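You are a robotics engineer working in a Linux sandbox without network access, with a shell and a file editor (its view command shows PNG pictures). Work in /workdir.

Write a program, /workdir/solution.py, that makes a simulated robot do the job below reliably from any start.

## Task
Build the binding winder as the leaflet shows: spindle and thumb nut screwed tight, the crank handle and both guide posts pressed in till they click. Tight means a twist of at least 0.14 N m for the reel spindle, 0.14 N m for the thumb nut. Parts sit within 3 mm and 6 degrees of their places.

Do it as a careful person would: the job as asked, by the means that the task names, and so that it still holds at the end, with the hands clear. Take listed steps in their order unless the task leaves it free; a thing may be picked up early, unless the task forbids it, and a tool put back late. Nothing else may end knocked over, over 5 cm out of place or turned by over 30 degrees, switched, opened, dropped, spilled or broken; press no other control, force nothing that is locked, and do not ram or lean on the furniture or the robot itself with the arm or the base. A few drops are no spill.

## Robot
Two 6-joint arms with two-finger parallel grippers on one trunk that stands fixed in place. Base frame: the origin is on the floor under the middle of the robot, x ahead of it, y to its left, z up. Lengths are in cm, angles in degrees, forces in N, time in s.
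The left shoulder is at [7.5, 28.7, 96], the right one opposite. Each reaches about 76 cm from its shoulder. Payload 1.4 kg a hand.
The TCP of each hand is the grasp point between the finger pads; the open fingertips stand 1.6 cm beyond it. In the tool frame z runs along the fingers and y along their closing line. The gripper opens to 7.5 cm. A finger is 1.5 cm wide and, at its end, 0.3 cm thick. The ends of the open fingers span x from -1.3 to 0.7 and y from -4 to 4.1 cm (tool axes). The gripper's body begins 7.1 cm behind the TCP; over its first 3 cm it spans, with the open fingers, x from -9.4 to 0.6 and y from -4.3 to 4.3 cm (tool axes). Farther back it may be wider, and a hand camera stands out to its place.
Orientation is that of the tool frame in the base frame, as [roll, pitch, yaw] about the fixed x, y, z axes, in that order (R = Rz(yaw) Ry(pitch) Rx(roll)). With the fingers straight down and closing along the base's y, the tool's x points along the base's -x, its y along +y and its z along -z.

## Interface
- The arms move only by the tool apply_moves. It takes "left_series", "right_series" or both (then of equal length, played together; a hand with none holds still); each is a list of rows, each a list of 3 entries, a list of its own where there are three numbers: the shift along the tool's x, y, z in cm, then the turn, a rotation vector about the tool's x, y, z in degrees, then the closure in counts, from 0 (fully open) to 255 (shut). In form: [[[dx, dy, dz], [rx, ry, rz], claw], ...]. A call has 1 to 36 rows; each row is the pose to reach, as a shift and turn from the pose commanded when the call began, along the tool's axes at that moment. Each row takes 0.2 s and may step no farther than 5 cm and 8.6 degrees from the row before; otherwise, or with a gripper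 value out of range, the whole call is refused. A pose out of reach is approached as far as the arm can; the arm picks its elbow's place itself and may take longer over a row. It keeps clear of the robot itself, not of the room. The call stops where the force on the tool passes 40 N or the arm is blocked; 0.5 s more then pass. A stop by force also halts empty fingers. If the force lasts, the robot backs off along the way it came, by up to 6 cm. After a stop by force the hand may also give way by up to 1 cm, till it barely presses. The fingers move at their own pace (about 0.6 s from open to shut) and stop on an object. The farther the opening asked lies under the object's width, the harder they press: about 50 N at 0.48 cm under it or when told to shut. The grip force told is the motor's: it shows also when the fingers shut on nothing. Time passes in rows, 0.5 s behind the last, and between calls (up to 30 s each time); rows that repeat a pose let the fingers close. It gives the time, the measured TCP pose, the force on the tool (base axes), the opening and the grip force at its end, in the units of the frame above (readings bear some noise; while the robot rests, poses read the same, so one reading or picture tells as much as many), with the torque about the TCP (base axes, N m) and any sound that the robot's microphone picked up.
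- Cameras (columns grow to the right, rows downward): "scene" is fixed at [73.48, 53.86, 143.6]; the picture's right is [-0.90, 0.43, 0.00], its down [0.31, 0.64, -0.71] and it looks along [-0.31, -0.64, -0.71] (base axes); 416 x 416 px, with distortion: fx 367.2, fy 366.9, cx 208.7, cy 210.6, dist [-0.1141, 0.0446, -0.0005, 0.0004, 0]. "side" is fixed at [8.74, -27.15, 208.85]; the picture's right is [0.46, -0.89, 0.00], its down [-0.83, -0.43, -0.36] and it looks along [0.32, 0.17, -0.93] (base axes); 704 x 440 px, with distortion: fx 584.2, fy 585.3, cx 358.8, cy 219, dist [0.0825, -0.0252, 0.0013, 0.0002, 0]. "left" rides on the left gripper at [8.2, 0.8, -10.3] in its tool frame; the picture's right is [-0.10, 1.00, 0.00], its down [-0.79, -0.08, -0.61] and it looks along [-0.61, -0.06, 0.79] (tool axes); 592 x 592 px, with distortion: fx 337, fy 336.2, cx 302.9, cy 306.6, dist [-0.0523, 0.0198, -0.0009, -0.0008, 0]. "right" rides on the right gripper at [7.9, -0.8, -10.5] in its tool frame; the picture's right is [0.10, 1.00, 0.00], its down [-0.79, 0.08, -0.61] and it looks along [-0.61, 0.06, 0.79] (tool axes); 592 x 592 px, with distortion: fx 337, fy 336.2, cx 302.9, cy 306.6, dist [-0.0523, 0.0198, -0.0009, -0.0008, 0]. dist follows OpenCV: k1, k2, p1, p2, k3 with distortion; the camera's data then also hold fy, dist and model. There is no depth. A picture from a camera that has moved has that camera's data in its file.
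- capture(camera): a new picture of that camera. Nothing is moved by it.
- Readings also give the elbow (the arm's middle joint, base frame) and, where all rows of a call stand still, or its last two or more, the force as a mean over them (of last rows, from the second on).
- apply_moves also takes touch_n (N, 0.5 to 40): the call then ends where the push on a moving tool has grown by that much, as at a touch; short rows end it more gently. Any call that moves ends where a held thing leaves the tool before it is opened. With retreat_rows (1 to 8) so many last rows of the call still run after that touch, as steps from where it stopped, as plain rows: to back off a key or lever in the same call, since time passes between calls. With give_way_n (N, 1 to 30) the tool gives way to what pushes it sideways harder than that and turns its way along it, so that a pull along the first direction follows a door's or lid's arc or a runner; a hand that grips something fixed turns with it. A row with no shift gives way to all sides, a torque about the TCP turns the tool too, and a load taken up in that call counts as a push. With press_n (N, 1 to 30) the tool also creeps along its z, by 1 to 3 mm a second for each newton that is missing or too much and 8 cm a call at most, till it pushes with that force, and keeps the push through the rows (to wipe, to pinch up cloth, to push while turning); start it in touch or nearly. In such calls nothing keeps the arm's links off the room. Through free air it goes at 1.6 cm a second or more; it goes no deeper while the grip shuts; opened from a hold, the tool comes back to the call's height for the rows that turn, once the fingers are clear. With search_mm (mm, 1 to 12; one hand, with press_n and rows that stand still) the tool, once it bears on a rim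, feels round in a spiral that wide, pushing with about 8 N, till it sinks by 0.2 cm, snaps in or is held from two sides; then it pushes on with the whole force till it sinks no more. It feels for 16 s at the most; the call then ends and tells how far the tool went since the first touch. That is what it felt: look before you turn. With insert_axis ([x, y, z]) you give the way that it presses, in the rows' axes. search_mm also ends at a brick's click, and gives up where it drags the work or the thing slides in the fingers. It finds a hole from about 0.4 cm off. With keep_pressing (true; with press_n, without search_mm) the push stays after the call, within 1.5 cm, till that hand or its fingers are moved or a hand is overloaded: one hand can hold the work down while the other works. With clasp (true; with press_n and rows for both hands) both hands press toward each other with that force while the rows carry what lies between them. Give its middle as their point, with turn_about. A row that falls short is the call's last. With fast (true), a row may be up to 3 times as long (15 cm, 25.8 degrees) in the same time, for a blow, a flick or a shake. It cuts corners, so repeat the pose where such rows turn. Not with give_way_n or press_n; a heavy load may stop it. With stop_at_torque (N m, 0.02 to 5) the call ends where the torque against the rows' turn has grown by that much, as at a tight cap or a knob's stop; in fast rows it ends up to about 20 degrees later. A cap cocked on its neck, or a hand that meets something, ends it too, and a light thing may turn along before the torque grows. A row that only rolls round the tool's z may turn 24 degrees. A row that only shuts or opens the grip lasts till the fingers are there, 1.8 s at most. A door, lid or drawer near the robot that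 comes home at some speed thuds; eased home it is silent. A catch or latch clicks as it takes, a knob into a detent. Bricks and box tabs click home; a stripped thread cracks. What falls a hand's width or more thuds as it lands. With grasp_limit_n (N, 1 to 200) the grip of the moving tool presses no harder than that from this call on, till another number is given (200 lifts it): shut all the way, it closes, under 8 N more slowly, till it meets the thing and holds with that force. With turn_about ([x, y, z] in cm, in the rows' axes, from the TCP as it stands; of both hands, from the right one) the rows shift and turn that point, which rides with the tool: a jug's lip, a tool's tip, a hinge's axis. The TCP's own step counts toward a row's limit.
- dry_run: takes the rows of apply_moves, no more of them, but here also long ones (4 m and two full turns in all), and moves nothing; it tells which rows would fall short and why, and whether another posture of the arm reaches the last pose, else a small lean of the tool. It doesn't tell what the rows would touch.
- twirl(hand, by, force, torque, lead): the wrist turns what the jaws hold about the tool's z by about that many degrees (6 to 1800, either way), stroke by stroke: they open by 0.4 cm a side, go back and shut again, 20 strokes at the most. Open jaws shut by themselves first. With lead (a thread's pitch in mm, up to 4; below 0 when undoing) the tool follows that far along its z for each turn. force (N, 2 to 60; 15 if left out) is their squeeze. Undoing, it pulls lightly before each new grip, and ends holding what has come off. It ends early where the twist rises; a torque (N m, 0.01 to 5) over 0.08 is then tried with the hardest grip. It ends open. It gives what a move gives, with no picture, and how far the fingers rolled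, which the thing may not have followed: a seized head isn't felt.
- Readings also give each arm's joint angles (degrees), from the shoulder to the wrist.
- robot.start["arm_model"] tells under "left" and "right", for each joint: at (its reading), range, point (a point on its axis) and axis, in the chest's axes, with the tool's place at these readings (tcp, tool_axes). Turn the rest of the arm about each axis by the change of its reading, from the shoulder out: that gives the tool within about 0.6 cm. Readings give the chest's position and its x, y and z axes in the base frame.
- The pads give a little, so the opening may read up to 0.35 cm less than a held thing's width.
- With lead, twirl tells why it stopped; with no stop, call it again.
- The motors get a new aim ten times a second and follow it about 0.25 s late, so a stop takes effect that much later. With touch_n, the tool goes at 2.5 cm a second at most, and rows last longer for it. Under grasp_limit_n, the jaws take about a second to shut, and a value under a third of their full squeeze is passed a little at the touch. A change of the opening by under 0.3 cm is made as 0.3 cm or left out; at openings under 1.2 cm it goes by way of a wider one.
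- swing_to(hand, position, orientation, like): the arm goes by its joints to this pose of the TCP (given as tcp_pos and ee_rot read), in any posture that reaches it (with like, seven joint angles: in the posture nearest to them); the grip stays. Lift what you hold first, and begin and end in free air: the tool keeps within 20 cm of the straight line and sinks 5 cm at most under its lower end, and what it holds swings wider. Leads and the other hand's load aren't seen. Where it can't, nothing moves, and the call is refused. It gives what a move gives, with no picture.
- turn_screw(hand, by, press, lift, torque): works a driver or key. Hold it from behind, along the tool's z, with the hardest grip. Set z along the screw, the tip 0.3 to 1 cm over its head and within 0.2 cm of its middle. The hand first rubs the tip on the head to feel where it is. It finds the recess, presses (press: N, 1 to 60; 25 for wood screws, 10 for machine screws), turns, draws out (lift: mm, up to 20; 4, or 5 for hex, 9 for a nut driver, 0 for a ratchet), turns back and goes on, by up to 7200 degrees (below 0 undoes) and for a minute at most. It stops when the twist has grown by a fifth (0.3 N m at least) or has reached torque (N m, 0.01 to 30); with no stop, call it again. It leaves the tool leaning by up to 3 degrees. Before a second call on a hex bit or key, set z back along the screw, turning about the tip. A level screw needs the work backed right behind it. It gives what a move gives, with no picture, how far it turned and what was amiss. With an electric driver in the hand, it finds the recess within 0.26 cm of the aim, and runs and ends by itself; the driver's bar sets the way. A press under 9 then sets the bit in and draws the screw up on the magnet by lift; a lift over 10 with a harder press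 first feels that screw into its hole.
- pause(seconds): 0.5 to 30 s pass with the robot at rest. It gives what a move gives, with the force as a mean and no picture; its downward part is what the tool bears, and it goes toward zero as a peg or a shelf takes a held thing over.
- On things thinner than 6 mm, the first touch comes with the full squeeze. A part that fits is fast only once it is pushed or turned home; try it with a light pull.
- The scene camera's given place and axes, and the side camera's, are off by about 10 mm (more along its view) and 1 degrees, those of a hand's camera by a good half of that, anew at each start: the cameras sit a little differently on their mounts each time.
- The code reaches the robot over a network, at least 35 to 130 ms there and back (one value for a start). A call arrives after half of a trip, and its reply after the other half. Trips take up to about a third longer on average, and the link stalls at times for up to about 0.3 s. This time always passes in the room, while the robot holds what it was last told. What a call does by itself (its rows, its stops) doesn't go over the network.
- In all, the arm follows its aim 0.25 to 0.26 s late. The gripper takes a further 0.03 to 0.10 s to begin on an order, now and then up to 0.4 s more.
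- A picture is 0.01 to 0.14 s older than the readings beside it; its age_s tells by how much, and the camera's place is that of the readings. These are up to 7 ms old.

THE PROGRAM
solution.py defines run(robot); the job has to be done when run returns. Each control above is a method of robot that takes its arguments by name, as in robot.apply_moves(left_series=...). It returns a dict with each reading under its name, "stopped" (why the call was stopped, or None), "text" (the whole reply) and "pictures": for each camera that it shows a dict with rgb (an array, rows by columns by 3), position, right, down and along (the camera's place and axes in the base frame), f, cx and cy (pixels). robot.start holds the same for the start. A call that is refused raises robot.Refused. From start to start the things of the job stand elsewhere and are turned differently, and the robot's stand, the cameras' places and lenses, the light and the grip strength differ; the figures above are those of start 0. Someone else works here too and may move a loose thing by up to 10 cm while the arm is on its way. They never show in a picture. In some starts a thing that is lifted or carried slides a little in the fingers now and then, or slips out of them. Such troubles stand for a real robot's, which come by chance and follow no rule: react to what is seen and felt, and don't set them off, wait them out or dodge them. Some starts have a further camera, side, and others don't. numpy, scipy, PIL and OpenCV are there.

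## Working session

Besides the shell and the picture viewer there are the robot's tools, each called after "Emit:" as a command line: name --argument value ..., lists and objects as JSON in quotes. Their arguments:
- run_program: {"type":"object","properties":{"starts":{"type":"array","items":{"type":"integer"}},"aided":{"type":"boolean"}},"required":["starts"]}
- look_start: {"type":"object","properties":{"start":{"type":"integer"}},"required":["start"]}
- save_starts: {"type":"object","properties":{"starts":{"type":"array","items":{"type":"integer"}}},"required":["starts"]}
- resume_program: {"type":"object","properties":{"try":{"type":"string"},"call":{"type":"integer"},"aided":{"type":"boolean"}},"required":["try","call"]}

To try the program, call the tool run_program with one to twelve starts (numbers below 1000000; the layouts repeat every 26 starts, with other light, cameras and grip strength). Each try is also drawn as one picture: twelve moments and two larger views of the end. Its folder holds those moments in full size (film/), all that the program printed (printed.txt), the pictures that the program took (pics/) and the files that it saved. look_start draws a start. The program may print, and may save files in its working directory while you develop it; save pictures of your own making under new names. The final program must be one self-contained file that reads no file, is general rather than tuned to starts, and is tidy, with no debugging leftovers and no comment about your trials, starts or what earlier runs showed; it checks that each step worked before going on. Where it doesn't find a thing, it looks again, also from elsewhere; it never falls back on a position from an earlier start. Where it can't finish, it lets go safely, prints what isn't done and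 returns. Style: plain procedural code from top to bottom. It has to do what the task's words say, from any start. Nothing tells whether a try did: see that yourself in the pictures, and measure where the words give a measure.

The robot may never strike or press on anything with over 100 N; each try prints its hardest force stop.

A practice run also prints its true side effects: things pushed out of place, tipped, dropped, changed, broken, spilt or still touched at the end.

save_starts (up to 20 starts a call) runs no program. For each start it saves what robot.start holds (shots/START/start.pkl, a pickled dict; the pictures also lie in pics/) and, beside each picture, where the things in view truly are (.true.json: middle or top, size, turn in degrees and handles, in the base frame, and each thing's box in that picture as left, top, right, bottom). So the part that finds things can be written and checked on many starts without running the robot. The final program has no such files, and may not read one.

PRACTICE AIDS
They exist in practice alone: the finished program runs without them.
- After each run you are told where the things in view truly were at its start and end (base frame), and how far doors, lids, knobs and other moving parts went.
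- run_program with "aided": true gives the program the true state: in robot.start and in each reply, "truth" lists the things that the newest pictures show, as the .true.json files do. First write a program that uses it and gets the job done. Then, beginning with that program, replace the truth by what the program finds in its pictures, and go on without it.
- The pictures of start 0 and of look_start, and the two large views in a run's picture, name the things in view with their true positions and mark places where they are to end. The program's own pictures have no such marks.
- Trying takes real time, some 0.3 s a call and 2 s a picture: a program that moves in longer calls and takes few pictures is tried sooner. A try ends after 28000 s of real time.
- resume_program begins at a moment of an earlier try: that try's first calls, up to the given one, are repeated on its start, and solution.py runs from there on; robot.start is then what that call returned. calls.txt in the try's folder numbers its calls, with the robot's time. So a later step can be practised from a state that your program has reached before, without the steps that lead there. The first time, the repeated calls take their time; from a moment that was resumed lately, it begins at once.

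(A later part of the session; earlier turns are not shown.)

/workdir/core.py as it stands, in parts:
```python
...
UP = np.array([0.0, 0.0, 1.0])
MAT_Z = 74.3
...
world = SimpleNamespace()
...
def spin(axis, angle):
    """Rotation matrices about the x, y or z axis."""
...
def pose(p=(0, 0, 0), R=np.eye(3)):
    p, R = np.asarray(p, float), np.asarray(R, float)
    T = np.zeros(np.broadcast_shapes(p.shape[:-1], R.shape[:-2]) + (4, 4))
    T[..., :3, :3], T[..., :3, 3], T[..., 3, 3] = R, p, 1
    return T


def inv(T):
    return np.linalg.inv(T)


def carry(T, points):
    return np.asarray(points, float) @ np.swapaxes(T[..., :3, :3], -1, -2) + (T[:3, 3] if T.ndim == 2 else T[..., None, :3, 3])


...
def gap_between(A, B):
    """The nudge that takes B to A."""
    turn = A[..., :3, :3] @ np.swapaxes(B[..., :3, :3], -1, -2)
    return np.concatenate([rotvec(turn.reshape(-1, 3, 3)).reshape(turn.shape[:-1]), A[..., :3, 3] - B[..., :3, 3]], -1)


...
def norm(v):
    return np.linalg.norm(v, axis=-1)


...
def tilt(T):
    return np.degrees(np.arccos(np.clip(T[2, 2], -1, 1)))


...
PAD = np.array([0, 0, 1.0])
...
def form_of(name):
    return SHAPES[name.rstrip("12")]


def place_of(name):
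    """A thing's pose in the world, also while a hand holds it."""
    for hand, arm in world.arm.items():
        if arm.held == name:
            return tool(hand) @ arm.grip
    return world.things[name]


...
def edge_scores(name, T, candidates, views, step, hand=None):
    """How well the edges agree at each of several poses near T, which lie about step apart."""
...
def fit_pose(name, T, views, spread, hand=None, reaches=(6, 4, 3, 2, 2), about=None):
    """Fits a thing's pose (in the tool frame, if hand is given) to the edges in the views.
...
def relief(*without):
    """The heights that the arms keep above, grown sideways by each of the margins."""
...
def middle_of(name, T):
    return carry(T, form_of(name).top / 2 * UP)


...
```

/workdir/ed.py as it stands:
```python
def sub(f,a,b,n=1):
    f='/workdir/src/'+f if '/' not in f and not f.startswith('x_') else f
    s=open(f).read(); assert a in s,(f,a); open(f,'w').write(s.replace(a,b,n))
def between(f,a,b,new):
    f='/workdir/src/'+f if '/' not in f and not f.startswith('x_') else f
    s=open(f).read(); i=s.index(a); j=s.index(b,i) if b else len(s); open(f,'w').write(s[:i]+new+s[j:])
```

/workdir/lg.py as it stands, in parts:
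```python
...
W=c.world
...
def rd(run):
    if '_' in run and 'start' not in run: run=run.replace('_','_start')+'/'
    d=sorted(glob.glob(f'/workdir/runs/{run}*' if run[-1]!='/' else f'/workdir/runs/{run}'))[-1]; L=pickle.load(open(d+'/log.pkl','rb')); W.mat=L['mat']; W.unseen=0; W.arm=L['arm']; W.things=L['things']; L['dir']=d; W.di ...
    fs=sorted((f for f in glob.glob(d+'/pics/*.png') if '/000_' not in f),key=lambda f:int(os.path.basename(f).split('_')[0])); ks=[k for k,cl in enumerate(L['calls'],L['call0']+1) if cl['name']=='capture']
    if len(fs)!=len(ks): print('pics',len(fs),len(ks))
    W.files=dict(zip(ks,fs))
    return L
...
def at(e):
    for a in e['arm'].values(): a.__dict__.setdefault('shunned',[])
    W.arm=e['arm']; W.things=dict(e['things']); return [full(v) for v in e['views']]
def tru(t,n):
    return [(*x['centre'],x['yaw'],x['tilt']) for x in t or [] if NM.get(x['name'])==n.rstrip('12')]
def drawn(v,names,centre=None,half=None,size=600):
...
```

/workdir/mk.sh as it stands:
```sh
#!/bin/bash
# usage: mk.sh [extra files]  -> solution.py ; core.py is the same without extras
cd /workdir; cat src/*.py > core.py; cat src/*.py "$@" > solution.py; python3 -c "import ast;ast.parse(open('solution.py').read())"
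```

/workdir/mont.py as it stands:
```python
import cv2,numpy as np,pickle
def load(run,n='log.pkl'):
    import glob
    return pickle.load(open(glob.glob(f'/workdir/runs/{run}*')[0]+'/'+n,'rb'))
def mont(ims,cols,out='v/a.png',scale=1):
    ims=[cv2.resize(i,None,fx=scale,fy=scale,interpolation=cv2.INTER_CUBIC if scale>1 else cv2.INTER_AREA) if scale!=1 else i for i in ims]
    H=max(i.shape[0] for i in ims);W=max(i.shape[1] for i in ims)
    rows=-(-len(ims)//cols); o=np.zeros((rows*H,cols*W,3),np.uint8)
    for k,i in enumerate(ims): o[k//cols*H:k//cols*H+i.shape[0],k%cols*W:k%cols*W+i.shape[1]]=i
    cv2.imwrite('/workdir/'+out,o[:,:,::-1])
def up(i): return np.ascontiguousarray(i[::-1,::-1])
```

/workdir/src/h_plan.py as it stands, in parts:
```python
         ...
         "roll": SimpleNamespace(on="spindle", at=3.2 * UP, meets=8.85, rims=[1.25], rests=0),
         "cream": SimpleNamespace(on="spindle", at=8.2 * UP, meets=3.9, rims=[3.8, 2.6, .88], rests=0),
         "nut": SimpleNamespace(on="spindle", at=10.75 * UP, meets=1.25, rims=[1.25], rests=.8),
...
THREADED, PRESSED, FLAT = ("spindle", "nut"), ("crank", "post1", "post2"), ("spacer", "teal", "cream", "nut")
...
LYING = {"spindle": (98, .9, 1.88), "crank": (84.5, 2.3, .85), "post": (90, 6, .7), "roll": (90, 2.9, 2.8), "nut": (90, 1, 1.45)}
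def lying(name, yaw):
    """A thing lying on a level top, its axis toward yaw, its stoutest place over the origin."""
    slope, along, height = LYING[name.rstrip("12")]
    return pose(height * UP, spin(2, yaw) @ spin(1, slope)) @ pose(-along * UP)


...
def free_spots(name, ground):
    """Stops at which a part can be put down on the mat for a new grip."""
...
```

View /workdir/v/a.png

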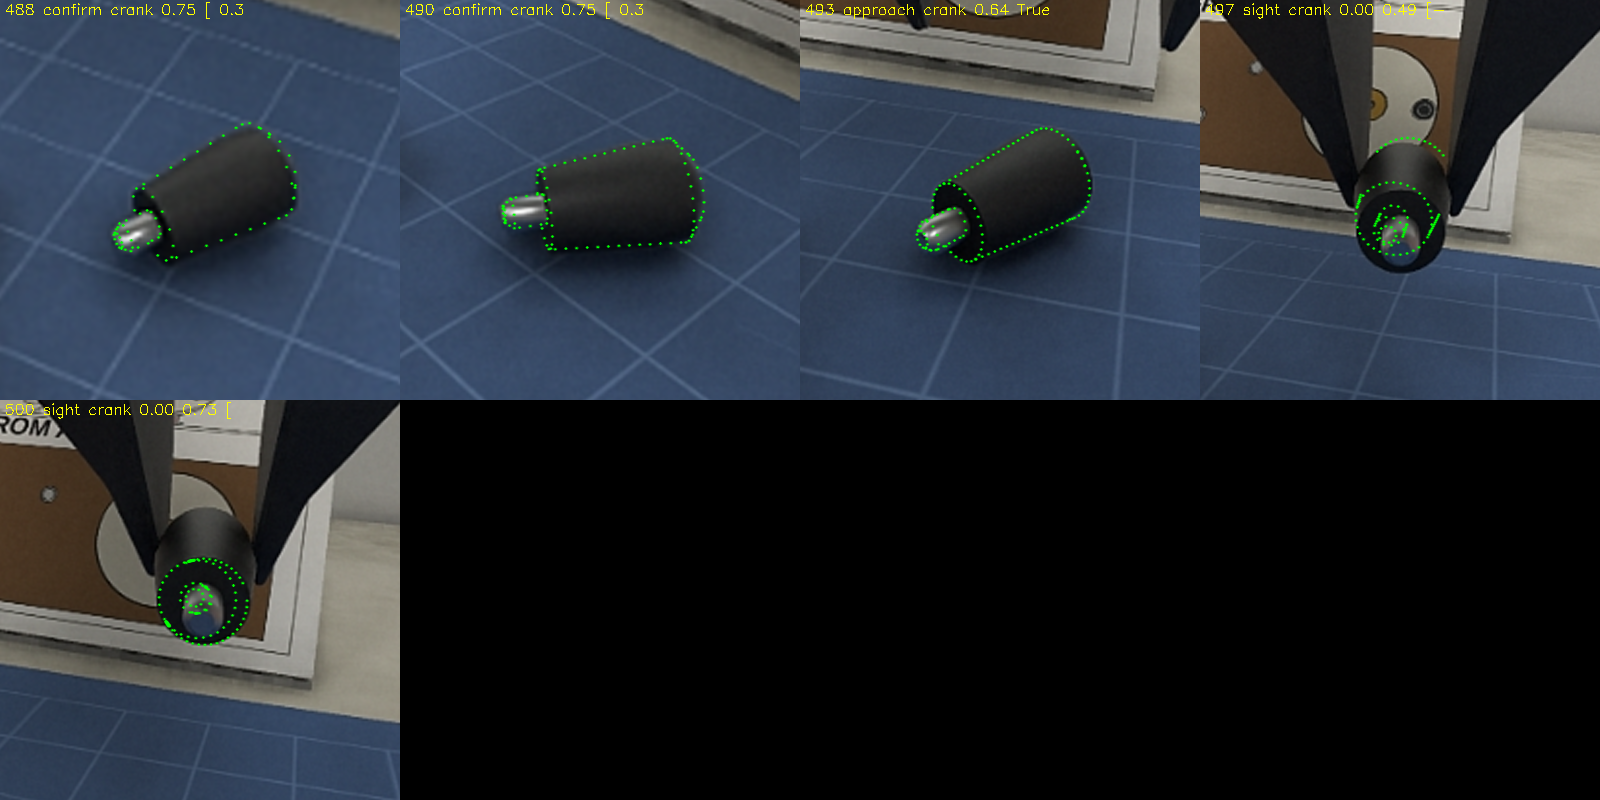

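```bash
cd /workdir; cat src/e_fit.py; cat > t43.py <<'EOF'
from lg import *
from core import *
L=rd('037_76')
e=[e for e in L['log'] if e['call']==497][0]
views=at(e); hand='right'; arm=W.arm[hand]; name='crank'
height=carry(inv(arm.grip),PAD)[2]; pivot, axis = carry(arm.grip, height * UP), arm.grip[:3, 2]
spread=[2.5, 3, 2.5, .3, .15, .3]
print(fit_pose(name,arm.grip,views,spread,hand,about=height)[1])
near = np.arange(-1.2, 1.3, .15), np.arange(-1.2, 1.3, .15), np.arange(-24, 25, 3.0)
along, across, turn = (a.ravel() for a in np.meshgrid(*near))
slid = pose(pivot, spin(1, turn)) @ pose(np.outer(along, axis) + np.outer(across, np.cross(axis, [0, 1, 0])) - pivot) @ arm.grip
scores = edge_scores(name, arm.grip, slid, views, .15, hand)
for _ in range(8):
    k=scores.argmax(); g,s=fit_pose(name,slid[k],views,spread,hand,about=carry(inv(slid[k]), PAD)[2])
    print(along[k].round(2),across[k].round(2),turn[k],scores[k].round(2),round(s,2),gap_between(g,arm.grip))
    scores[(np.hypot(along - along[k], across - across[k]) < 2.4 * .15) & (np.abs(turn - turn[k]) < 47 * .15)] = 0
scores = edge_scores(name, arm.grip, slid, views, .15, hand)*(turn==0)
ims=[]
g0=arm.grip
for _ in range(4):
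    k=scores.argmax(); g,s=fit_pose(name,slid[k],views,spread,hand,about=carry(inv(slid[k]), PAD)[2])
    print(along[k].round(2),across[k].round(2),turn[k],scores[k].round(2),round(s,2),gap_between(g,g0))
    scores[(np.hypot(along - along[k], across - across[k]) < 2.4 * .15)] = 0
    arm.grip=g; ims.append(drawn(views[0],['crank'],middle_of('crank',W.things['crank']),2.5,400)); arm.grip=g0
mont(ims,4)
EOF
python3 t43.py
```

```text
# ---------------------------------------------------------------- fitting shapes to pictures

def form_of(name):
    return SHAPES[name.rstrip("12")]


def place_of(name):
    """A thing's pose in the world, also while a hand holds it."""
    for hand, arm in world.arm.items():
        if arm.held == name:
            return tool(hand) @ arm.grip
    return world.things[name]


def moved_to(name, T):
    """Records a thing's pose. What stands in the base or the block goes along with it."""
    box = form_of(name).box
    if box and name in world.things:
        back = inv(world.things[name])
        for other, place in world.things.items():
            x, y, z = (back @ place)[:3, 3]
            if abs(x) < box[0] / 2 and abs(y) < box[1] / 2 and z > .4:
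                world.things[other] = T @ back @ place
    world.things[name] = T


def bodies_except(*names):
    return [(place_of(name), body) for name in world.things if name not in names for body in form_of(name).bodies]


def edges_for(view, name, T):
    """The outline of a thing at T, with its points a few pixels apart in the view."""
    eye, form = view.T[:3, 3], form_of(name)
    return outline(form, carry(inv(T), eye), max(norm(eye - T[:3, 3]) / view.K[0, 0] * 4, .5 if form.box else 0))


def visible_edges(view, name, T):
    """Edge points of a thing at T that the view shows: in the thing's frame, as pixels, and the edges' normals."""
    eye, (local, ways) = view.T[:3, 3], edges_for(view, name, T)
    points = carry(T, local)
    pixels = project(view, points)
    along = project(view, points + .05 * ways @ T[:3, :3].T) - pixels
    k = np.nonzero(in_picture(view, pixels, 8) & (norm(along) > 1e-4))[0]
    k = k[~blocked(points[k], eye, [b for hand, (S, gap) in view.hands.items() for b in hand_bodies(S, gap, hand != view.hand)], .1)]
    k = k[~blocked(points[k], eye, bodies_except(name, "cream" * (name == "socket")), -.06)]
    return local[k], pixels[k], unit(along[k])[:, ::-1] * [1, -1]


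def exposure(name, T, views):
    """How much of a thing at T the views would show, counted in whole outlines."""
    return sum(len(visible_edges(view, name, T)[0]) / max(len(edges_for(view, name, T)[0]), 1) for view in views)


def contrast(view, pixels, normals):
    """How sharply the colour changes across an edge at these pixels, relative to the brightness."""
    a, b = pick_pixels(view.smooth, pixels + normals), pick_pixels(view.smooth, pixels - normals)
    return norm(a - b) / (norm(a + b) / 2 + 60)


def find_edges(view, pixels, normals, reach):
    """How far along each normal the nearest clear edge lies, and how clear it is (0 to 1)."""
    steps = np.arange(-reach - .5, reach + .51, .5)
    across = pixels[:, None] + steps[:, None] * normals[:, None]
    along = 1.5 * normals[:, None, ::-1] * [1, -1]
    sharp = sum(contrast(view, across + k * along, normals[:, None]) for k in (-1, 0, 1)) / 3
    left, middle, right = sharp[:, :-2], sharp[:, 1:-1], sharp[:, 2:]
    score = ((middle >= left) & (middle > right)) * np.minimum(middle, .2 + .2 * middle) * np.exp(-(steps[1:-1] / reach) ** 2)
    n, k = np.arange(len(pixels)), score.argmax(1)
    fine = .25 * (left - right)[n, k] / np.minimum((left - 2 * middle + right)[n, k], -1e-9)
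    return steps[k + 1] + fine.clip(-.25, .25), (score[n, k] > 0) * np.clip((middle[n, k] - .025) / .08, 0, 1)


def frame_in(view, hand):
    return np.eye(4) if hand is None else view.hands[hand][0]


def edge_scores(name, T, candidates, views, step, hand=None):
    """How well the edges agree at each of several poses near T, which lie about step apart."""
    score = np.zeros(len(candidates))
    for view in views:
        F = frame_in(view, hand)
        local, _, normals = visible_edges(view, name, F @ T)
        if len(local):
            k = slice(None, None, len(local) // 120 + 1)
            pixels = project(view, carry(F @ candidates, local[k]))
            width = max(1.5, .6 * step * view.K[0, 0] / norm((F @ T)[:3, 3] - view.T[:3, 3]))
            score += np.minimum(contrast(view, pixels, width * normals[k]), .3).mean(1) * min(1, 2 * exposure(name, F @ T, [view]))
    return score


def fit_pose(name, T, views, spread, hand=None, reaches=(6, 4, 3, 2, 2), about=None):
    """Fits a thing's pose (in the tool frame, if hand is given) to the edges in the views.

    spread tells how far it may be from T, as a turn about the point `about` on its axis and a shift.
    Returns the pose and the share of its outline that was found. The holding hand's own camera is not
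    trusted for the distance: a seventh unknown takes up the size at which it sees the thing."""
    pivot = pose((0, 0, form_of(name).top / 2 if about is None else about))
    start, d, share = T @ pivot, np.zeros(7), 0
    prior = np.diag(np.r_[spread, .6] ** -2.0)
    for reach in reaches:
        trials, found = nudged(start, d[:6] + np.eye(7, 6, -1) * 1e-3) @ inv(pivot), []
        for view in views:
            F = frame_in(view, hand)
            sight = unit(start[:3, 3] - (inv(F) @ view.T)[:3, 3]) * (view.hand == hand)
            seen = F @ pose(d[6] * sight) @ trials
            local, pixels, normals = visible_edges(view, name, seen[0])
            if len(local) > 3:
                rows = (((project(view, carry(seen[1:], local)) - pixels) * normals).sum(-1) / 1e-3).T
                found.append((np.column_stack([rows, rows[:, 3:] @ sight]), *find_edges(view, pixels, normals, reach),
                              np.full(len(local), min(1, (60 if hand is None else 25) / len(local)))))
        if not found:
            return trials[0], 0
        A, miss, clear, count = (np.concatenate(column) for column in zip(*found))
        step = np.zeros(7)
        for scale in (reach / 2, reach / 3, reach / 3):
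            weight = .5 * clear / (1 + ((miss - A @ step) / scale) ** 2) ** 2
            step = np.linalg.solve((A.T * weight) @ A + prior, A.T @ (weight * miss) - prior @ d)
        d = d + step
        share = np.average((clear > .3) & (np.abs(miss - A @ step) < 1.2), weights=count)
    return nudged(start, d[:6]) @ inv(pivot), share


def fit_nearby(name, T, views, spread, content):
    """Like fit_pose. A fit can cling to the wrong edges, so one whose share is under content is tried again from places around."""
    best = fit_pose(name, T, views, spread)
    for step in np.vstack([circle(.6, 0, count=6), circle(1.2, 0, count=10)]) if best[1] < content else ():
        other, share = fit_pose(name, shifted(T, step), views, spread)
        if share > best[1] + .05:
            best = other, share
    return best
0.32110091743119273
0.45 -0.9 18.0 0.22 0.58 [-1.45 19.66 -1.19 -0.11 -0.01  0.23]
0.3 -0.45 -12.0 0.22 0.52 [ -1.57 -11.29  -2.31   0.14  -0.06   0.91]
0.9 -0.75 24.0 0.22 0.73 [-2.1  22.77 -1.74 -0.36 -0.04  0.44]
1.05 -1.05 -12.0 0.21 0.35 [  0.29 -10.85   0.51  -0.26  -0.04   1.76]
0.6 -0.75 -9.0 0.21 0.37 [ 0.72 -9.47  1.   -0.03 -0.03  1.28]
0.6 -1.05 9.0 0.21 0.53 [-2.81 12.61 -2.67  0.18 -0.1   0.69]
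-0.0 -0.9 24.0 0.21 0.72 [-1.98 22.79 -1.65 -0.01 -0.07 -0.2 ]
-0.15 -0.15 -9.0 0.21 0.47 [-1.53 -8.82 -2.17  0.39 -0.09  0.38]
0.6 -0.75 0.0 0.21 0.31 [ 0.3  -1.51  0.27  0.08 -0.1   0.85]
-0.0 -0.15 0.0 0.2 0.51 [-1.93 -0.74 -2.39  0.15 -0.12  0.09]
0.45 -0.3 0.0 0.2 0.52 [-2.17 -1.26 -2.72 -0.08 -0.09  0.47]
1.05 -0.45 0.0 0.2 0.3 [ 0.65 -0.04  0.79 -0.54 -0.06  1.05]
```

View /workdir/v/a.png

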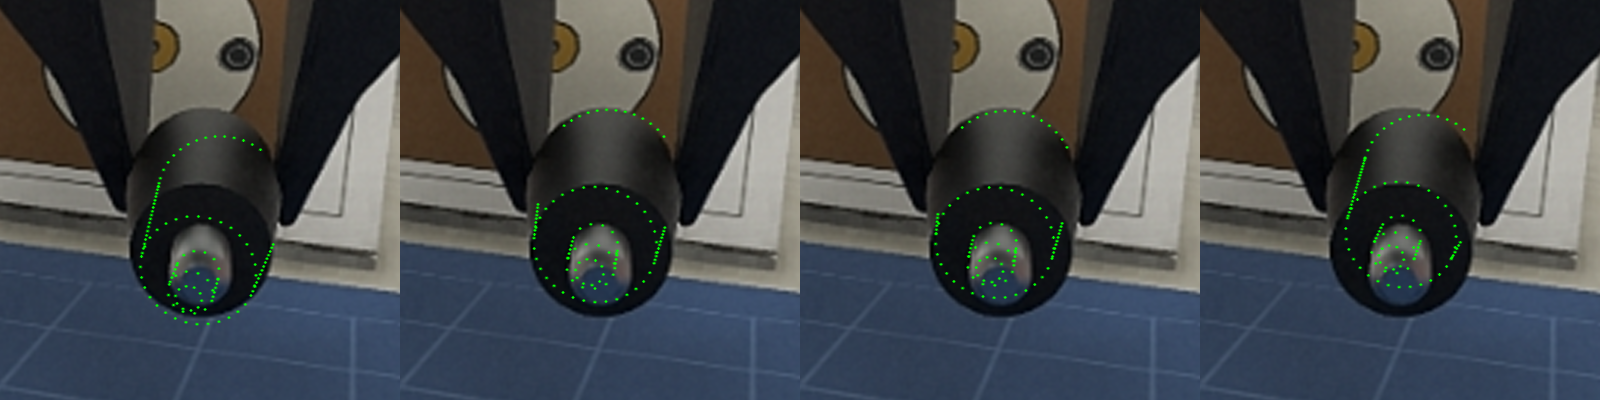

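```bash
cd /workdir; python3 - <<'EOF'
from ed import *
between('h_plan.py','def free_spots(','    for start in starts:','''def free_spots(name, ground, askew=False):
    """Stops at which a part can be put down on the mat for a new grip: standing, lying or, with askew, leaning as it does now."""
    spots, R = [], place_of(name)[:3, :3]
    ahead, aside = (a.ravel() for a in np.meshgrid(np.arange(-14, 15, 2.0), np.arange(-34, 35, 2.0)))
    points = np.column_stack([ahead + world.mat[0], aside + world.mat[1], 0 * ahead + MAT_Z])
    starts = [] if name in PRESSED else [pose()]
    if askew:
        starts = [pose(-(form_of(name).rough @ R[2]).min() * UP, spin(2, yaw) @ R) for yaw in range(0, 360, 30)]
    elif name in LYING and tilt(R) > 30 or name in PRESSED:
        starts += [lying(name, yaw) for yaw in range(0, 360, 30)]
''')
between('i_act.py','    name, anywhere = arm.held','        choice = plan_place','''    name, level, askew = arm.held, free_spots(arm.held, relief()), free_spots(arm.held, relief(), askew=True)
    for spots, short in ((stops, .3), (level, .3), (level, 1.0), (askew, .3), (askew, 1.0), (askew, 2.0)):
''')
EOF
./mk.sh x_dbg.py; sed -n '/^def put_down/,/^def empty/p' src/i_act.py
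cat > t44.py <<'EOF'
from lg import *
for d in sorted(glob.glob('runs/03[157]_*')+glob.glob('runs/029_*')):
    L=pickle.load(open(d+'/log.pkl','rb'))
    B=[(k,np.array(t[0])) for k,cl in enumerate(L['calls'],1) for t in [tru(cl['reply'].get('truth'),'base')] if t]
    marks=[(e['text'].split()[1],e['call']) for e in L['log'] if e['text'].startswith('DONE')]
    b0=B[0][1]; out=[]; last=b0
    for n,k in marks+[('end',9999)]:
        b=[x for j,x in B if j<=k][-1]
        if c.norm(b[:2]-last[:2])>.3 or abs(b[3]-last[3])>1.5: out.append('%s %.1f/%d'%(n,c.norm(b[:2]-last[:2]),b[3]-last[3]))
        last=b
    print(d[5:],b0[:2],'%.1f %d'%(c.norm(last[:2]-b0[:2]),last[3]-b0[3]),*out)
EOF
python3 t44.py | sort -k2,3
```

```text
def put_down(hand, stops):
    """Sets the held part down at the best of the stops."""
    arm = world.arm[hand]
    name, level, askew = arm.held, free_spots(arm.held, relief()), free_spots(arm.held, relief(), askew=True)
    for spots, short in ((stops, .3), (level, .3), (level, 1.0), (askew, .3), (askew, 1.0), (askew, 2.0)):
        choice = plan_place(hand, [(shifted(T, short * UP), *more) for T, *more in spots])
        if choice:
            break
    else:
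        raise Trouble("no place to put the " + name + " down")
    goal, near = shifted(choice[0], -short * UP), choice[1]
    world.trying = hand, near
    travel(hand, joints_for(hand, above(hand, near, arm.gap))[0])
    sight_held(hand, [look(hand)])
    glide(hand, shifted(tool_for(hand, goal, near), (short - .35) * UP), .4)
    miss = middle_of(name, place_of(name)) - middle_of(name, goal)
    note("down", name, short, gap_between(tool(hand), tool_for(hand, goal, near)))
    let_go(hand)
    world.things[name] = shifted(goal, miss * [1, 1, 0])


def empty_hands(keep=None):
029_start43 [46.7  7. ] 0.4 -2 spindle 0.4/-2
029_start31 [46.7 -3. ] 0.1 -1
031_start30 [46.7 -3. ] 0.0 0
031_start38 [46.7 -3. ] 0.0 0
035_start45 [46.7 -3. ] 0.1 0
037_start56 [46.7 -3. ] 0.0 0
037_start57 [46.7 -3. ] 0.1 0
031_start39 [46.7 12. ] 0.0 0
031_start27 [51.7  2. ] 0.0 0
037_start53 [51.7  2. ] 0.0 0
029_start23 [51.7  7. ] 0.1 0
031_start32 [51.7  7. ] 0.1 0
035_start41 [51.7  7. ] 0.1 0
035_start49 [51.7  7. ] 0.1 0
037_start58 [51.7  7. ] 0.1 0
029_start20 [51.7 -3. ] 0.0 0
029_start21 [51.7 -3. ] 0.0 0
035_start46 [51.7 -3. ] 0.1 -1
035_start47 [51.7 -3. ] 0.2 -1
029_start14 [51.7 -8. ] 0.1 0
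031_start37 [51.7 -8. ] 0.1 0
035_start40 [51.7 -8. ] 0.2 -1
031_start34 [56.7  2. ] 0.2 0
035_start42 [56.7  2. ] 0.1 0
037_start60 [56.7  2. ] 0.1 0
029_start25 [56.7  7. ] 0.4 -2 spindle 0.4/-2
029_start29 [56.7  7. ] 0.5 -3 spindle 0.6/-2
031_start33 [56.7  7. ] 0.2 -1
035_start51 [56.7  7. ] 1.3 -11 spindle 1.3/-11
035_start55 [56.7  7. ] 0.2 -1
037_start59 [56.7  7. ] 0.3 -2 spindle 0.3/-2
029_start0 [56.7 -3. ] 1.6 3 spacer 1.7/3
029_start22 [56.7 -3. ] 0.6 2 spindle 0.6/2
031_start26 [56.7 -3. ] 0.1 0
035_start48 [56.7 -3. ] 0.0 0
037_start52 [56.7 -3. ] 0.1 0
029_start18 [61.7  7. ] 0.8 -3 spindle 0.8/-3
029_start24 [61.7  7. ] 1.2 -8 spindle 1.2/-8
031_start28 [61.7  7. ] 0.3 -1 spindle 0.3/-1
035_start44 [61.7  7. ] 0.4 -2 spindle 0.5/-2
035_start50 [61.7  7. ] 0.3 -1 spindle 0.3/-1
037_start102 [61.7  7. ] 1.4 -10 spindle 1.5/-10
037_start54 [61.7  7. ] 0.2 0
037_start76 [61.7  7. ] 1.6 -12 spindle 1.6/-12
031_start36 [61.7 -3. ] 1.0 -3 spindle 1.0/-3
037_start62 [61.7 -3. ] 1.0 -3 spindle 1.0/-3
031_start35 [66.7  7. ] 0.4 -1 spindle 0.4/-1
037_start61 [66.7  7. ] 2.2 -8 spindle 0.4/-1 cream 1.9/-7
```

```bash
cd /workdir; python3 lg.py 037_61 t 318 385 guess; sed -i "s#^RESUME = .*#RESUME = '037_start76/cp_crank_486'#" x_dbg.py; ./mk.sh x_dbg.py; ls runs/037_start76/*.pkl
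```

```text
321 base .93 [-. . .07 -.03 . .] [True, True]
321 carrier spindle .69 [. -. . -.01 -.01 -.]
321 inspect roll .98 [.12 .02 .16] T(66.1 2.7 83.2 96 0)
321 DONE roll T(66.1 2.7 83.2 96 0)
323 confirm cream .85 [.02 -.06 .08 .07 -.03 -.02] T(67.1 -22.1 75.5 -156 0)
323 plan cream right 57.50 2.12 4.40 True 2.37
326 approach cream .81 True [.13 -.23 -.09 .03 .02 -.] T(67.1 -22.1 75.5 -156 0)
328 at cream [-.07 .07 -.18 -.05 -.01 .]
331 sight cream .00 .71 [-.5 .01 -.38 -.03 . -.06] 2.68 T(66.9 -22.2 77.4 -156 0)
333 sight cream .00 .70 [-.45 .16 -.33 .01 .02 -.01] 2.68 T(66.3 2.7 92.9 -151 0)
337 sight cream .00 .75 [-.02 .01 -.09 -.07 .01 .1] 2.68 T(66.3 2.7 91.3 -152 0)
337 base .99 [. . .07 . .02 .] [True, True]
337 carrier spindle .60 [-. -. -. -. .01 .]
341 home cream [.02 4.11 .83] T(66.2 2.6 90.5 -151 1)
342 rim cream 3.80 .10 [.11 3.07 .12] [1.3 1. 1.7] T(66.3 2.7 89.7 -152 0)
343 rim cream 2.60 .10 [.1 2.24 .31] [. .6 1.6] T(66.3 2.7 88.8 -152 0)
344 rim cream .88 .10 [.52 1.97 1.95] [-.3 -.5 6.6] T(66.5 2.8 88.7 -151 9)
345 rim cream .88 .20 [.31 1.21 1.18] [8.2 3.7 1.7] T(66.3 2.7 87.7 -152 10)
346 rim cream .88 .30 [.31 1.23 1.13] [7.5 4.9 1.3] T(66.3 2.7 87.7 -152 10)
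347 rim cream .88 None [.3 1.21 1.12] [7.3 5.6 1.2] T(66.3 2.7 87.7 -152 9)
351 sight cream .00 .61 [.17 5.15 .42 .14 -.03 -.17] 2.68 T(65.1 2.2 89.9 -151 8)
351 base .45 [. . -1.75 -.94 -.66 -.] [True, True]
351 carrier spindle .20 [. -. . -. -. -.]
359 home cream [.14 4.53 1.47] T(65.3 2.0 91.0 -151 1)
360 rim cream 3.80 .10 [.24 3.6 1.03] [1.1 -.2 2.4] T(65.4 2.0 90.3 -151 1)
361 rim cream 3.80 .20 [.51 2.49 1.61] [6.1 4.2 -1.] T(64.6 1.9 88.9 -151 2)
362 rim cream 2.60 .10 [.29 2.22 .76] [-3.5 -.5 6.4] T(64.8 2.0 88.8 -151 1)
363 rim cream .88 .10 [.4 2.46 1.92] [-5.5 -2.2 7.7] T(65.5 1.9 89.1 -152 2)
364 rim cream .88 .20 [.15 1.19 .52] [.6 1.6 2.4] T(64.9 2.0 87.8 -151 10)
365 rim cream .88 .30 [.15 1.2 .59] [3.7 3.3 2.4] T(64.9 2.0 87.7 -151 10)
366 rim cream .88 None [.15 1.17 .82] [4.5 2.9 1.5] T(64.9 2.0 87.7 -151 9)
370 sight cream .00 .66 [-.43 6.43 -.37 .16 -. -.25] 2.68 T(64.2 1.7 87.8 -150 10)
370 base .58 [. . -2.22 -.32 -.33 .] [True, True]
370 carrier spindle .00 [. . . . -. .]
375 home cream [.15 4.06 1.32] T(64.6 1.5 90.7 -152 1)
376 rim cream 3.80 .10 [.29 3.66 1.18] [-.5 .4 3.] T(64.9 1.8 90.3 -151 2)
377 rim cream 3.80 .20 [.03 3.59 .24] [4.1 4.3 1.] T(64.7 1.7 90.3 -151 1)
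378 rim cream 3.80 .30 [.65 1.43 2.36] [8.3 5.9 -2.7] T(64.0 1.6 87.9 -151 2)
379 rim cream 2.60 .10 [.47 1.35 1.52] [-2.6 -.2 -4.6] T(64.1 1.7 87.7 -150 1)
380 rim cream .88 .10 [.46 -.06 1.16] [-4.6 -2. 4.3] T(64.2 1.7 86.5 -150 1)
runs/037_start76/cp_crank_486.pkl
runs/037_start76/cp_cream_303.pkl
runs/037_start76/cp_nut_343.pkl
runs/037_start76/cp_roll_271.pkl
runs/037_start76/cp_spacer_197.pkl
runs/037_start76/cp_spindle_48.pkl
runs/037_start76/cp_teal_241.pkl
runs/037_start76/log.pkl
```

Emit:
resume_program --try "037_start76" --call 486 --aided true

```text
start 76: the program ran to its end; ended at 1757 s after 127 calls; force stops 0; side effects: none; picture: runs/038_start76/film.png
truly, at the start (base frame, cm): spacer ring middle [41.6, 27.1, 74.7], turned 90.0 degrees; teal reel flange middle [68.8, 38.5, 75.1], turned 45.0 degrees; pink binding roll middle [50.6, 36.7, 77.2], turned 47.0 degrees; cream reel flange middle [61.2, -23.5, 75.5], turned -90.0 degrees; reel spindle middle [44.1, 8.2, 75.5], turned 132.0 degrees; thumb nut middle [42.7, -1.6, 75.0], turned -2.0 degrees; crank handle middle [68.6, -8.3, 75.1], turned 85.0 degrees; guide post middle [48.2, -12.3, 80.3], turned -90.0 degrees; guide post middle [48.2, -16.5, 80.3], turned -90.0 degrees; post block middle [48.2, -16.5, 75.2], turned -90.0 degrees; blue class mat middle [58.2, 7.0, 74.1], turned -90.0 degrees; winder base middle [61.7, 7.0, 76.3], turned -90.0 degrees
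truly, at the end (base frame, cm): spacer ring middle [60.4, 4.2, 79.5], turned 80.0 degrees; teal reel flange middle [60.4, 4.3, 80.7], turned -14.0 degrees; pink binding roll middle [60.4, 4.2, 83.2], turned -1.0 degrees; cream reel flange middle [60.4, 4.2, 86.5], turned -104.0 degrees; reel spindle middle [60.4, 4.2, 83.1], turned 113.0 degrees; thumb nut middle [60.4, 4.2, 88.6], turned 5.0 degrees; crank handle middle [59.3, -0.2, 88.5], turned -141.0 degrees; guide post middle [65.0, 14.0, 81.4], turned -61.0 degrees; guide post middle [60.9, 18.9, 81.4], turned -51.0 degrees
[] None
```

```bash
cd /workdir; cat > t45.py <<'EOF'
from lg import *
from collections import Counter
C=Counter(); 
for d in sorted(glob.glob('runs/03[157]_*')+glob.glob('runs/029_*')):
    L=pickle.load(open(d+'/log.pkl','rb'))
    for e in L['log']:
        w=e['text'].split()
        if w[0]=='rim':
            C[w[1].rstrip('12'),w[2],w[3]]+=1
            if w[1]=='cream' and w[3]!='0.10': print(d,e['call'],e['text'],tru(e['truth'],'cream'))
        if w[0]=='jam': C[w[1],'jam','']+=1
for k in sorted(C): print(k,C[k])
EOF
python3 t45.py; python3 lg.py 038_76 t 486 560 +plan,down,sight,TROUBLE,rake,confirm,find_in
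```

```text
runs/031_start33 304 rim cream 2.60 0.20 [0.14 1.71 0.26] [ 5.9  5.8 -0.7] [(56.4, 2.5, 88.0, -91.0, 1)]
runs/031_start34 376 rim cream 2.60 0.20 [0.06 1.74 0.42] [-3.8 -2.2 -0.4] [(56.6, -2.7, 88.2, 130.0, 1)]
runs/035_start45 297 rim cream 2.60 0.20 [0.05 2.02 0.31] [-3.9 -1.2 -2.4] [(46.7, -7.6, 88.5, 20.0, 1)]
runs/035_start48 305 rim cream 0.88 0.20 [0.02 0.08 0.27] [ 5.2  2.5 -1.6] [(56.7, -7.6, 86.5, -71.0, 1)]
runs/035_start49 315 rim cream 2.60 0.20 [0.12 1.61 0.39] [ 7.4  5.2 -0.1] [(51.6, 2.4, 88.0, -71.0, 1)]
runs/035_start51 338 rim cream 2.60 0.20 [0.09 1.47 0.71] [-5.4 -3.4 -1.8] [(54.7, 3.2, 88.0, -151.0, 1)]
runs/037_start61 345 rim cream 0.88 0.20 [0.31 1.21 1.18] [8.2 3.7 1.7] [(66.3, 2.7, 87.7, -152.0, 10)]
runs/037_start61 346 rim cream 0.88 0.30 [0.31 1.23 1.13] [7.5 4.9 1.3] [(66.3, 2.7, 87.7, -152.0, 10)]
runs/037_start61 347 rim cream 0.88 None [0.3  1.21 1.12] [7.3 5.6 1.2] [(66.3, 2.7, 87.7, -152.0, 9)]
runs/037_start61 361 rim cream 3.80 0.20 [0.51 2.49 1.61] [ 6.1  4.2 -1. ] [(64.6, 1.9, 88.9, -151.0, 2)]
runs/037_start61 364 rim cream 0.88 0.20 [0.15 1.19 0.52] [0.6 1.6 2.4] [(64.9, 2.0, 87.8, -151.0, 10)]
runs/037_start61 365 rim cream 0.88 0.30 [0.15 1.2  0.59] [3.7 3.3 2.4] [(64.9, 2.0, 87.7, -151.0, 10)]
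runs/037_start61 366 rim cream 0.88 None [0.15 1.17 0.82] [4.5 2.9 1.5] [(64.9, 2.0, 87.7, -151.0, 9)]
runs/037_start61 377 rim cream 3.80 0.20 [0.03 3.59 0.24] [4.1 4.3 1. ] [(64.7, 1.7, 90.3, -151.0, 1)]
runs/037_start61 378 rim cream 3.80 0.30 [0.65 1.43 2.36] [ 8.3  5.9 -2.7] [(64.0, 1.6, 87.9, -151.0, 2)]
('crank', '0.72', '0.10') 55
('crank', '0.72', 'None') 23
('cream', '0.88', '0.10') 50
('cream', '0.88', '0.20') 3
('cream', '0.88', '0.30') 2
('cream', '0.88', 'None') 2
('cream', '2.60', '0.10') 50
('cream', '2.60', '0.20') 5
('cream', '3.80', '0.10') 50
('cream', '3.80', '0.20') 2
('cream', '3.80', '0.30') 1
('nut', '1.25', '0.10') 52
('nut', '1.25', '0.20') 19
('nut', '1.25', '0.30') 6
('nut', '1.25', 'None') 4
('post', '1.20', '0.10') 92
('post', '1.20', '0.20') 20
('post', '1.20', '0.30') 7
('post', '1.20', 'None') 4
('post1', 'jam', '') 1
('roll', '1.25', '0.10') 48
('roll', '1.25', '0.20') 12
('roll', 'jam', '') 1
('spacer', '10.05', '0.10') 50
('spacer', '10.05', '0.20') 7
('spacer', '10.05', '0.30') 3
('spacer', '10.05', 'None') 1
('spacer', '8.85', '0.10') 49
('spacer', '8.85', '0.20') 21
('spacer', '8.85', '0.30') 1
('spacer', '8.85', 'None') 1
('spacer', 'jam', '') 3
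('spindle', '1.35', '0.10') 48
('spindle', '1.35', '0.20') 24
('teal', '7.95', '0.10') 48
('teal', '7.95', '0.20') 11
('teal', '9.15', '0.10') 48
('teal', '9.15', '0.20') 2
pics 40 39
490 confirm crank .71 [.15 -.37 .04 -.03 -.01 -.04] T(68.7 -8.3 75.2 95 84)
490 plan crank right 130.00 2.40 4.40 False 21.84
499 sight crank .00 .65 [-1.21 2.4 -1.32 .35 -.09 -.33] 1.70 T(68.0 -8.6 77.6 127 84)
501 sight crank .00 .71 [-1.25 -.16 -1.39 .04 -.03 -.04] 1.70 T(49.4 -27.0 78.0 143 82)
502 down crank .30 [-.04 .27 -.16 -.14 -.04 -.04] T(49.4 -27.1 75.2 141 82)
508 confirm crank .86 [.01 .54 -1.79 -.26 -.2 .05] T(49.5 -27.2 75.2 -143 84)
508 plan crank right 85.00 2.40 3.40 True .93
515 sight crank .00 .76 [.02 .66 -.2 -.05 -.01 -.06] 1.72 T(49.5 -27.2 77.7 -142 84)
517 sight crank .00 .79 [-.07 1.96 1.05 .06 .04 -.09] 1.72 T(60.0 -0.3 92.0 -145 3)
521 sight crank .00 .70 [-.01 .11 .19 -.07 .01 .1] 1.72 T(59.7 -0.1 90.2 -144 4)
527 sight crank .00 .73 [-.02 1.19 .16 .01 . -.09] 1.72 T(59.2 0.0 89.2 -144 5)
530 sight crank .00 .74 [.04 -6.78 -.75 -.12 -.05 .34] 1.72 T(59.0 -0.2 88.5 -145 5)
551 confirm post1 .71 [-.01 . -.01 -.05 -. -.] T(48.3 -12.2 80.3 -90 0) T(48.3 -16.4 80.3 -90 0)
551 plan post1 left 45.00 9.30 3.00 True .28
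558 sight post1 .00 .81 [.31 -.21 -.3 -.02 -.15 .03] 1.26 T(48.2 -12.3 83.2 -89 0) T(48.2 -16.4 80.3 -89 0)
560 sight post1 .00 .88 [. .74 -. .07 .01 -.05] 1.26 T(65.1 13.8 84.8 -61 0) T(48.2 -16.4 80.3 -89 0)
```

```bash
cd /workdir; cat mkcp.py; sed -i 's/rims=\[3.8, 2.6, .88\]/rims=[3.8, 2.6]/' src/h_plan.py; python3 mkcp.py 037_76 cp_crank_486 504; ls runs/037_start76/*.pkl;  sed -i "s#^RESUME = .*#RESUME = '037_start76/cp_x_504'#" x_dbg.py; ./mk.sh x_dbg.py
```

```text
"""mkcp.py run cpname call  -> checkpoint at a logged call"""
from lg import *
L=rd(sys.argv[1]); d=pickle.load(open(L['dir']+'/'+sys.argv[2]+'.pkl','rb')); call=int(sys.argv[3])
e=[e for e in L['log'] if e['call']==call][-1]
for h,a in e['arm'].items():
    a.sights=d['arm'][h].sights; d['arm'][h]=a
d['things']=e['things']; d['call0']=call
k=call-L['call0']-1
while 'left_tcp_pos' not in L['calls'][k]['reply']: k-=1
d['reply']=L['calls'][k]['reply']
pickle.dump(d,open(L['dir']+'/cp_x_%d.pkl'%call,'wb')); print(L['dir'],d['to_do'])
/workdir/runs/037_start76/ ['crank', 'post1', 'post2']
runs/037_start76/cp_crank_486.pkl
runs/037_start76/cp_cream_303.pkl
runs/037_start76/cp_nut_343.pkl
runs/037_start76/cp_roll_271.pkl
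runs/037_start76/cp_spacer_197.pkl
runs/037_start76/cp_spindle_48.pkl
runs/037_start76/cp_teal_241.pkl
runs/037_start76/cp_x_504.pkl
runs/037_start76/log.pkl
```

Emit:
resume_program --try "037_start76" --call 504 --aided true

```text
start 76: the program ran to its end; ended at 1761 s after 110 calls; force stops 0; side effects: none; picture: runs/039_start76/film.png
truly, at the start (base frame, cm): spacer ring middle [41.6, 27.1, 74.7], turned 90.0 degrees; teal reel flange middle [68.8, 38.5, 75.1], turned 45.0 degrees; pink binding roll middle [50.6, 36.7, 77.2], turned 47.0 degrees; cream reel flange middle [61.2, -23.5, 75.5], turned -90.0 degrees; reel spindle middle [44.1, 8.2, 75.5], turned 132.0 degrees; thumb nut middle [42.7, -1.6, 75.0], turned -2.0 degrees; crank handle middle [68.6, -8.3, 75.1], turned 85.0 degrees; guide post middle [48.2, -12.3, 80.3], turned -90.0 degrees; guide post middle [48.2, -16.5, 80.3], turned -90.0 degrees; post block middle [48.2, -16.5, 75.2], turned -90.0 degrees; blue class mat middle [58.2, 7.0, 74.1], turned -90.0 degrees; winder base middle [61.7, 7.0, 76.3], turned -90.0 degrees
truly, at the end (base frame, cm): teal reel flange middle [60.4, 4.3, 80.7], turned -15.0 degrees; pink binding roll middle [60.5, 4.2, 83.2], turned -3.0 degrees; cream reel flange middle [60.5, 4.3, 86.5], turned -104.0 degrees; reel spindle middle [60.4, 4.2, 83.1], turned 113.0 degrees; thumb nut middle [60.4, 4.2, 88.6], turned 5.0 degrees; crank handle middle [59.4, -0.1, 88.5], turned -137.0 degrees; guide post middle [65.0, 14.0, 81.4], turned -61.0 degrees; guide post middle [60.9, 18.9, 81.4], turned -50.0 degrees
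[] None
```

```bash
cd /workdir; python3 lg.py 039_76 t 486 580 +plan,down,sight,TROUBLE,rake,confirm,find_in,DONE
```

```text
pics 34 33
506 sight crank .00 .79 [-.58 .04 -.31 .05 -. -.07] 1.72 T(50.5 -26.8 79.1 -119 84)
507 down crank .30 [-.05 .13 -.01 -.04 -.02 -.06] T(50.8 -27.0 76.3 -122 84)
513 confirm crank .31 [-28.93 -42.74 -171.83 4.26 .46 -1.22] T(50.8 -27.0 75.2 -121 84)
513 find_in crank .72 T(50.8 -27.0 75.2 -121 84)
513 plan crank right 85.00 2.40 3.40 True 1.00
521 sight crank .00 .71 [.1 .47 -1.2 -.1 -.03 -.09] 1.74 T(50.9 -27.0 77.7 -116 83)
523 sight crank .00 .78 [-.05 1.52 1.01 .05 .04 -.06] 1.74 T(59.8 -0.2 91.8 -143 3)
527 sight crank .00 .75 [-. -2.07 .1 -.15 .01 .25] 1.74 T(59.6 -0.1 90.2 -142 4)
532 sight crank .00 .77 [.04 -.5 -.37 .07 -.02 -.07] 1.74 T(59.0 -0.2 88.8 -142 3)
551 DONE crank T(59.4 -0.1 88.5 -137 0)
553 confirm post1 .65 [-.01 . -.01 .02 .05 -.] T(48.3 -12.2 80.3 -90 0) T(48.3 -16.4 80.3 -90 0)
553 plan post1 left 45.00 9.30 3.00 True .28
561 sight post1 .00 .83 [.18 -.62 -.18 -.08 -.1 .05] 1.26 T(48.3 -12.1 83.2 -89 0) T(48.3 -16.4 80.3 -90 0)
563 sight post1 .00 .89 [-.11 .61 .11 .08 .02 -.03] 1.26 T(65.4 14.1 85.3 -61 0) T(48.3 -16.4 80.3 -90 0)
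567 sight post1 .00 .84 [-.01 -.14 .01 -.07 -. .03] 1.26 T(64.9 13.9 83.5 -61 0) T(48.3 -16.4 80.3 -90 0)
579 DONE post1 T(65.0 14.0 81.4 -61 0) T(48.3 -16.4 80.3 -90 0)
```

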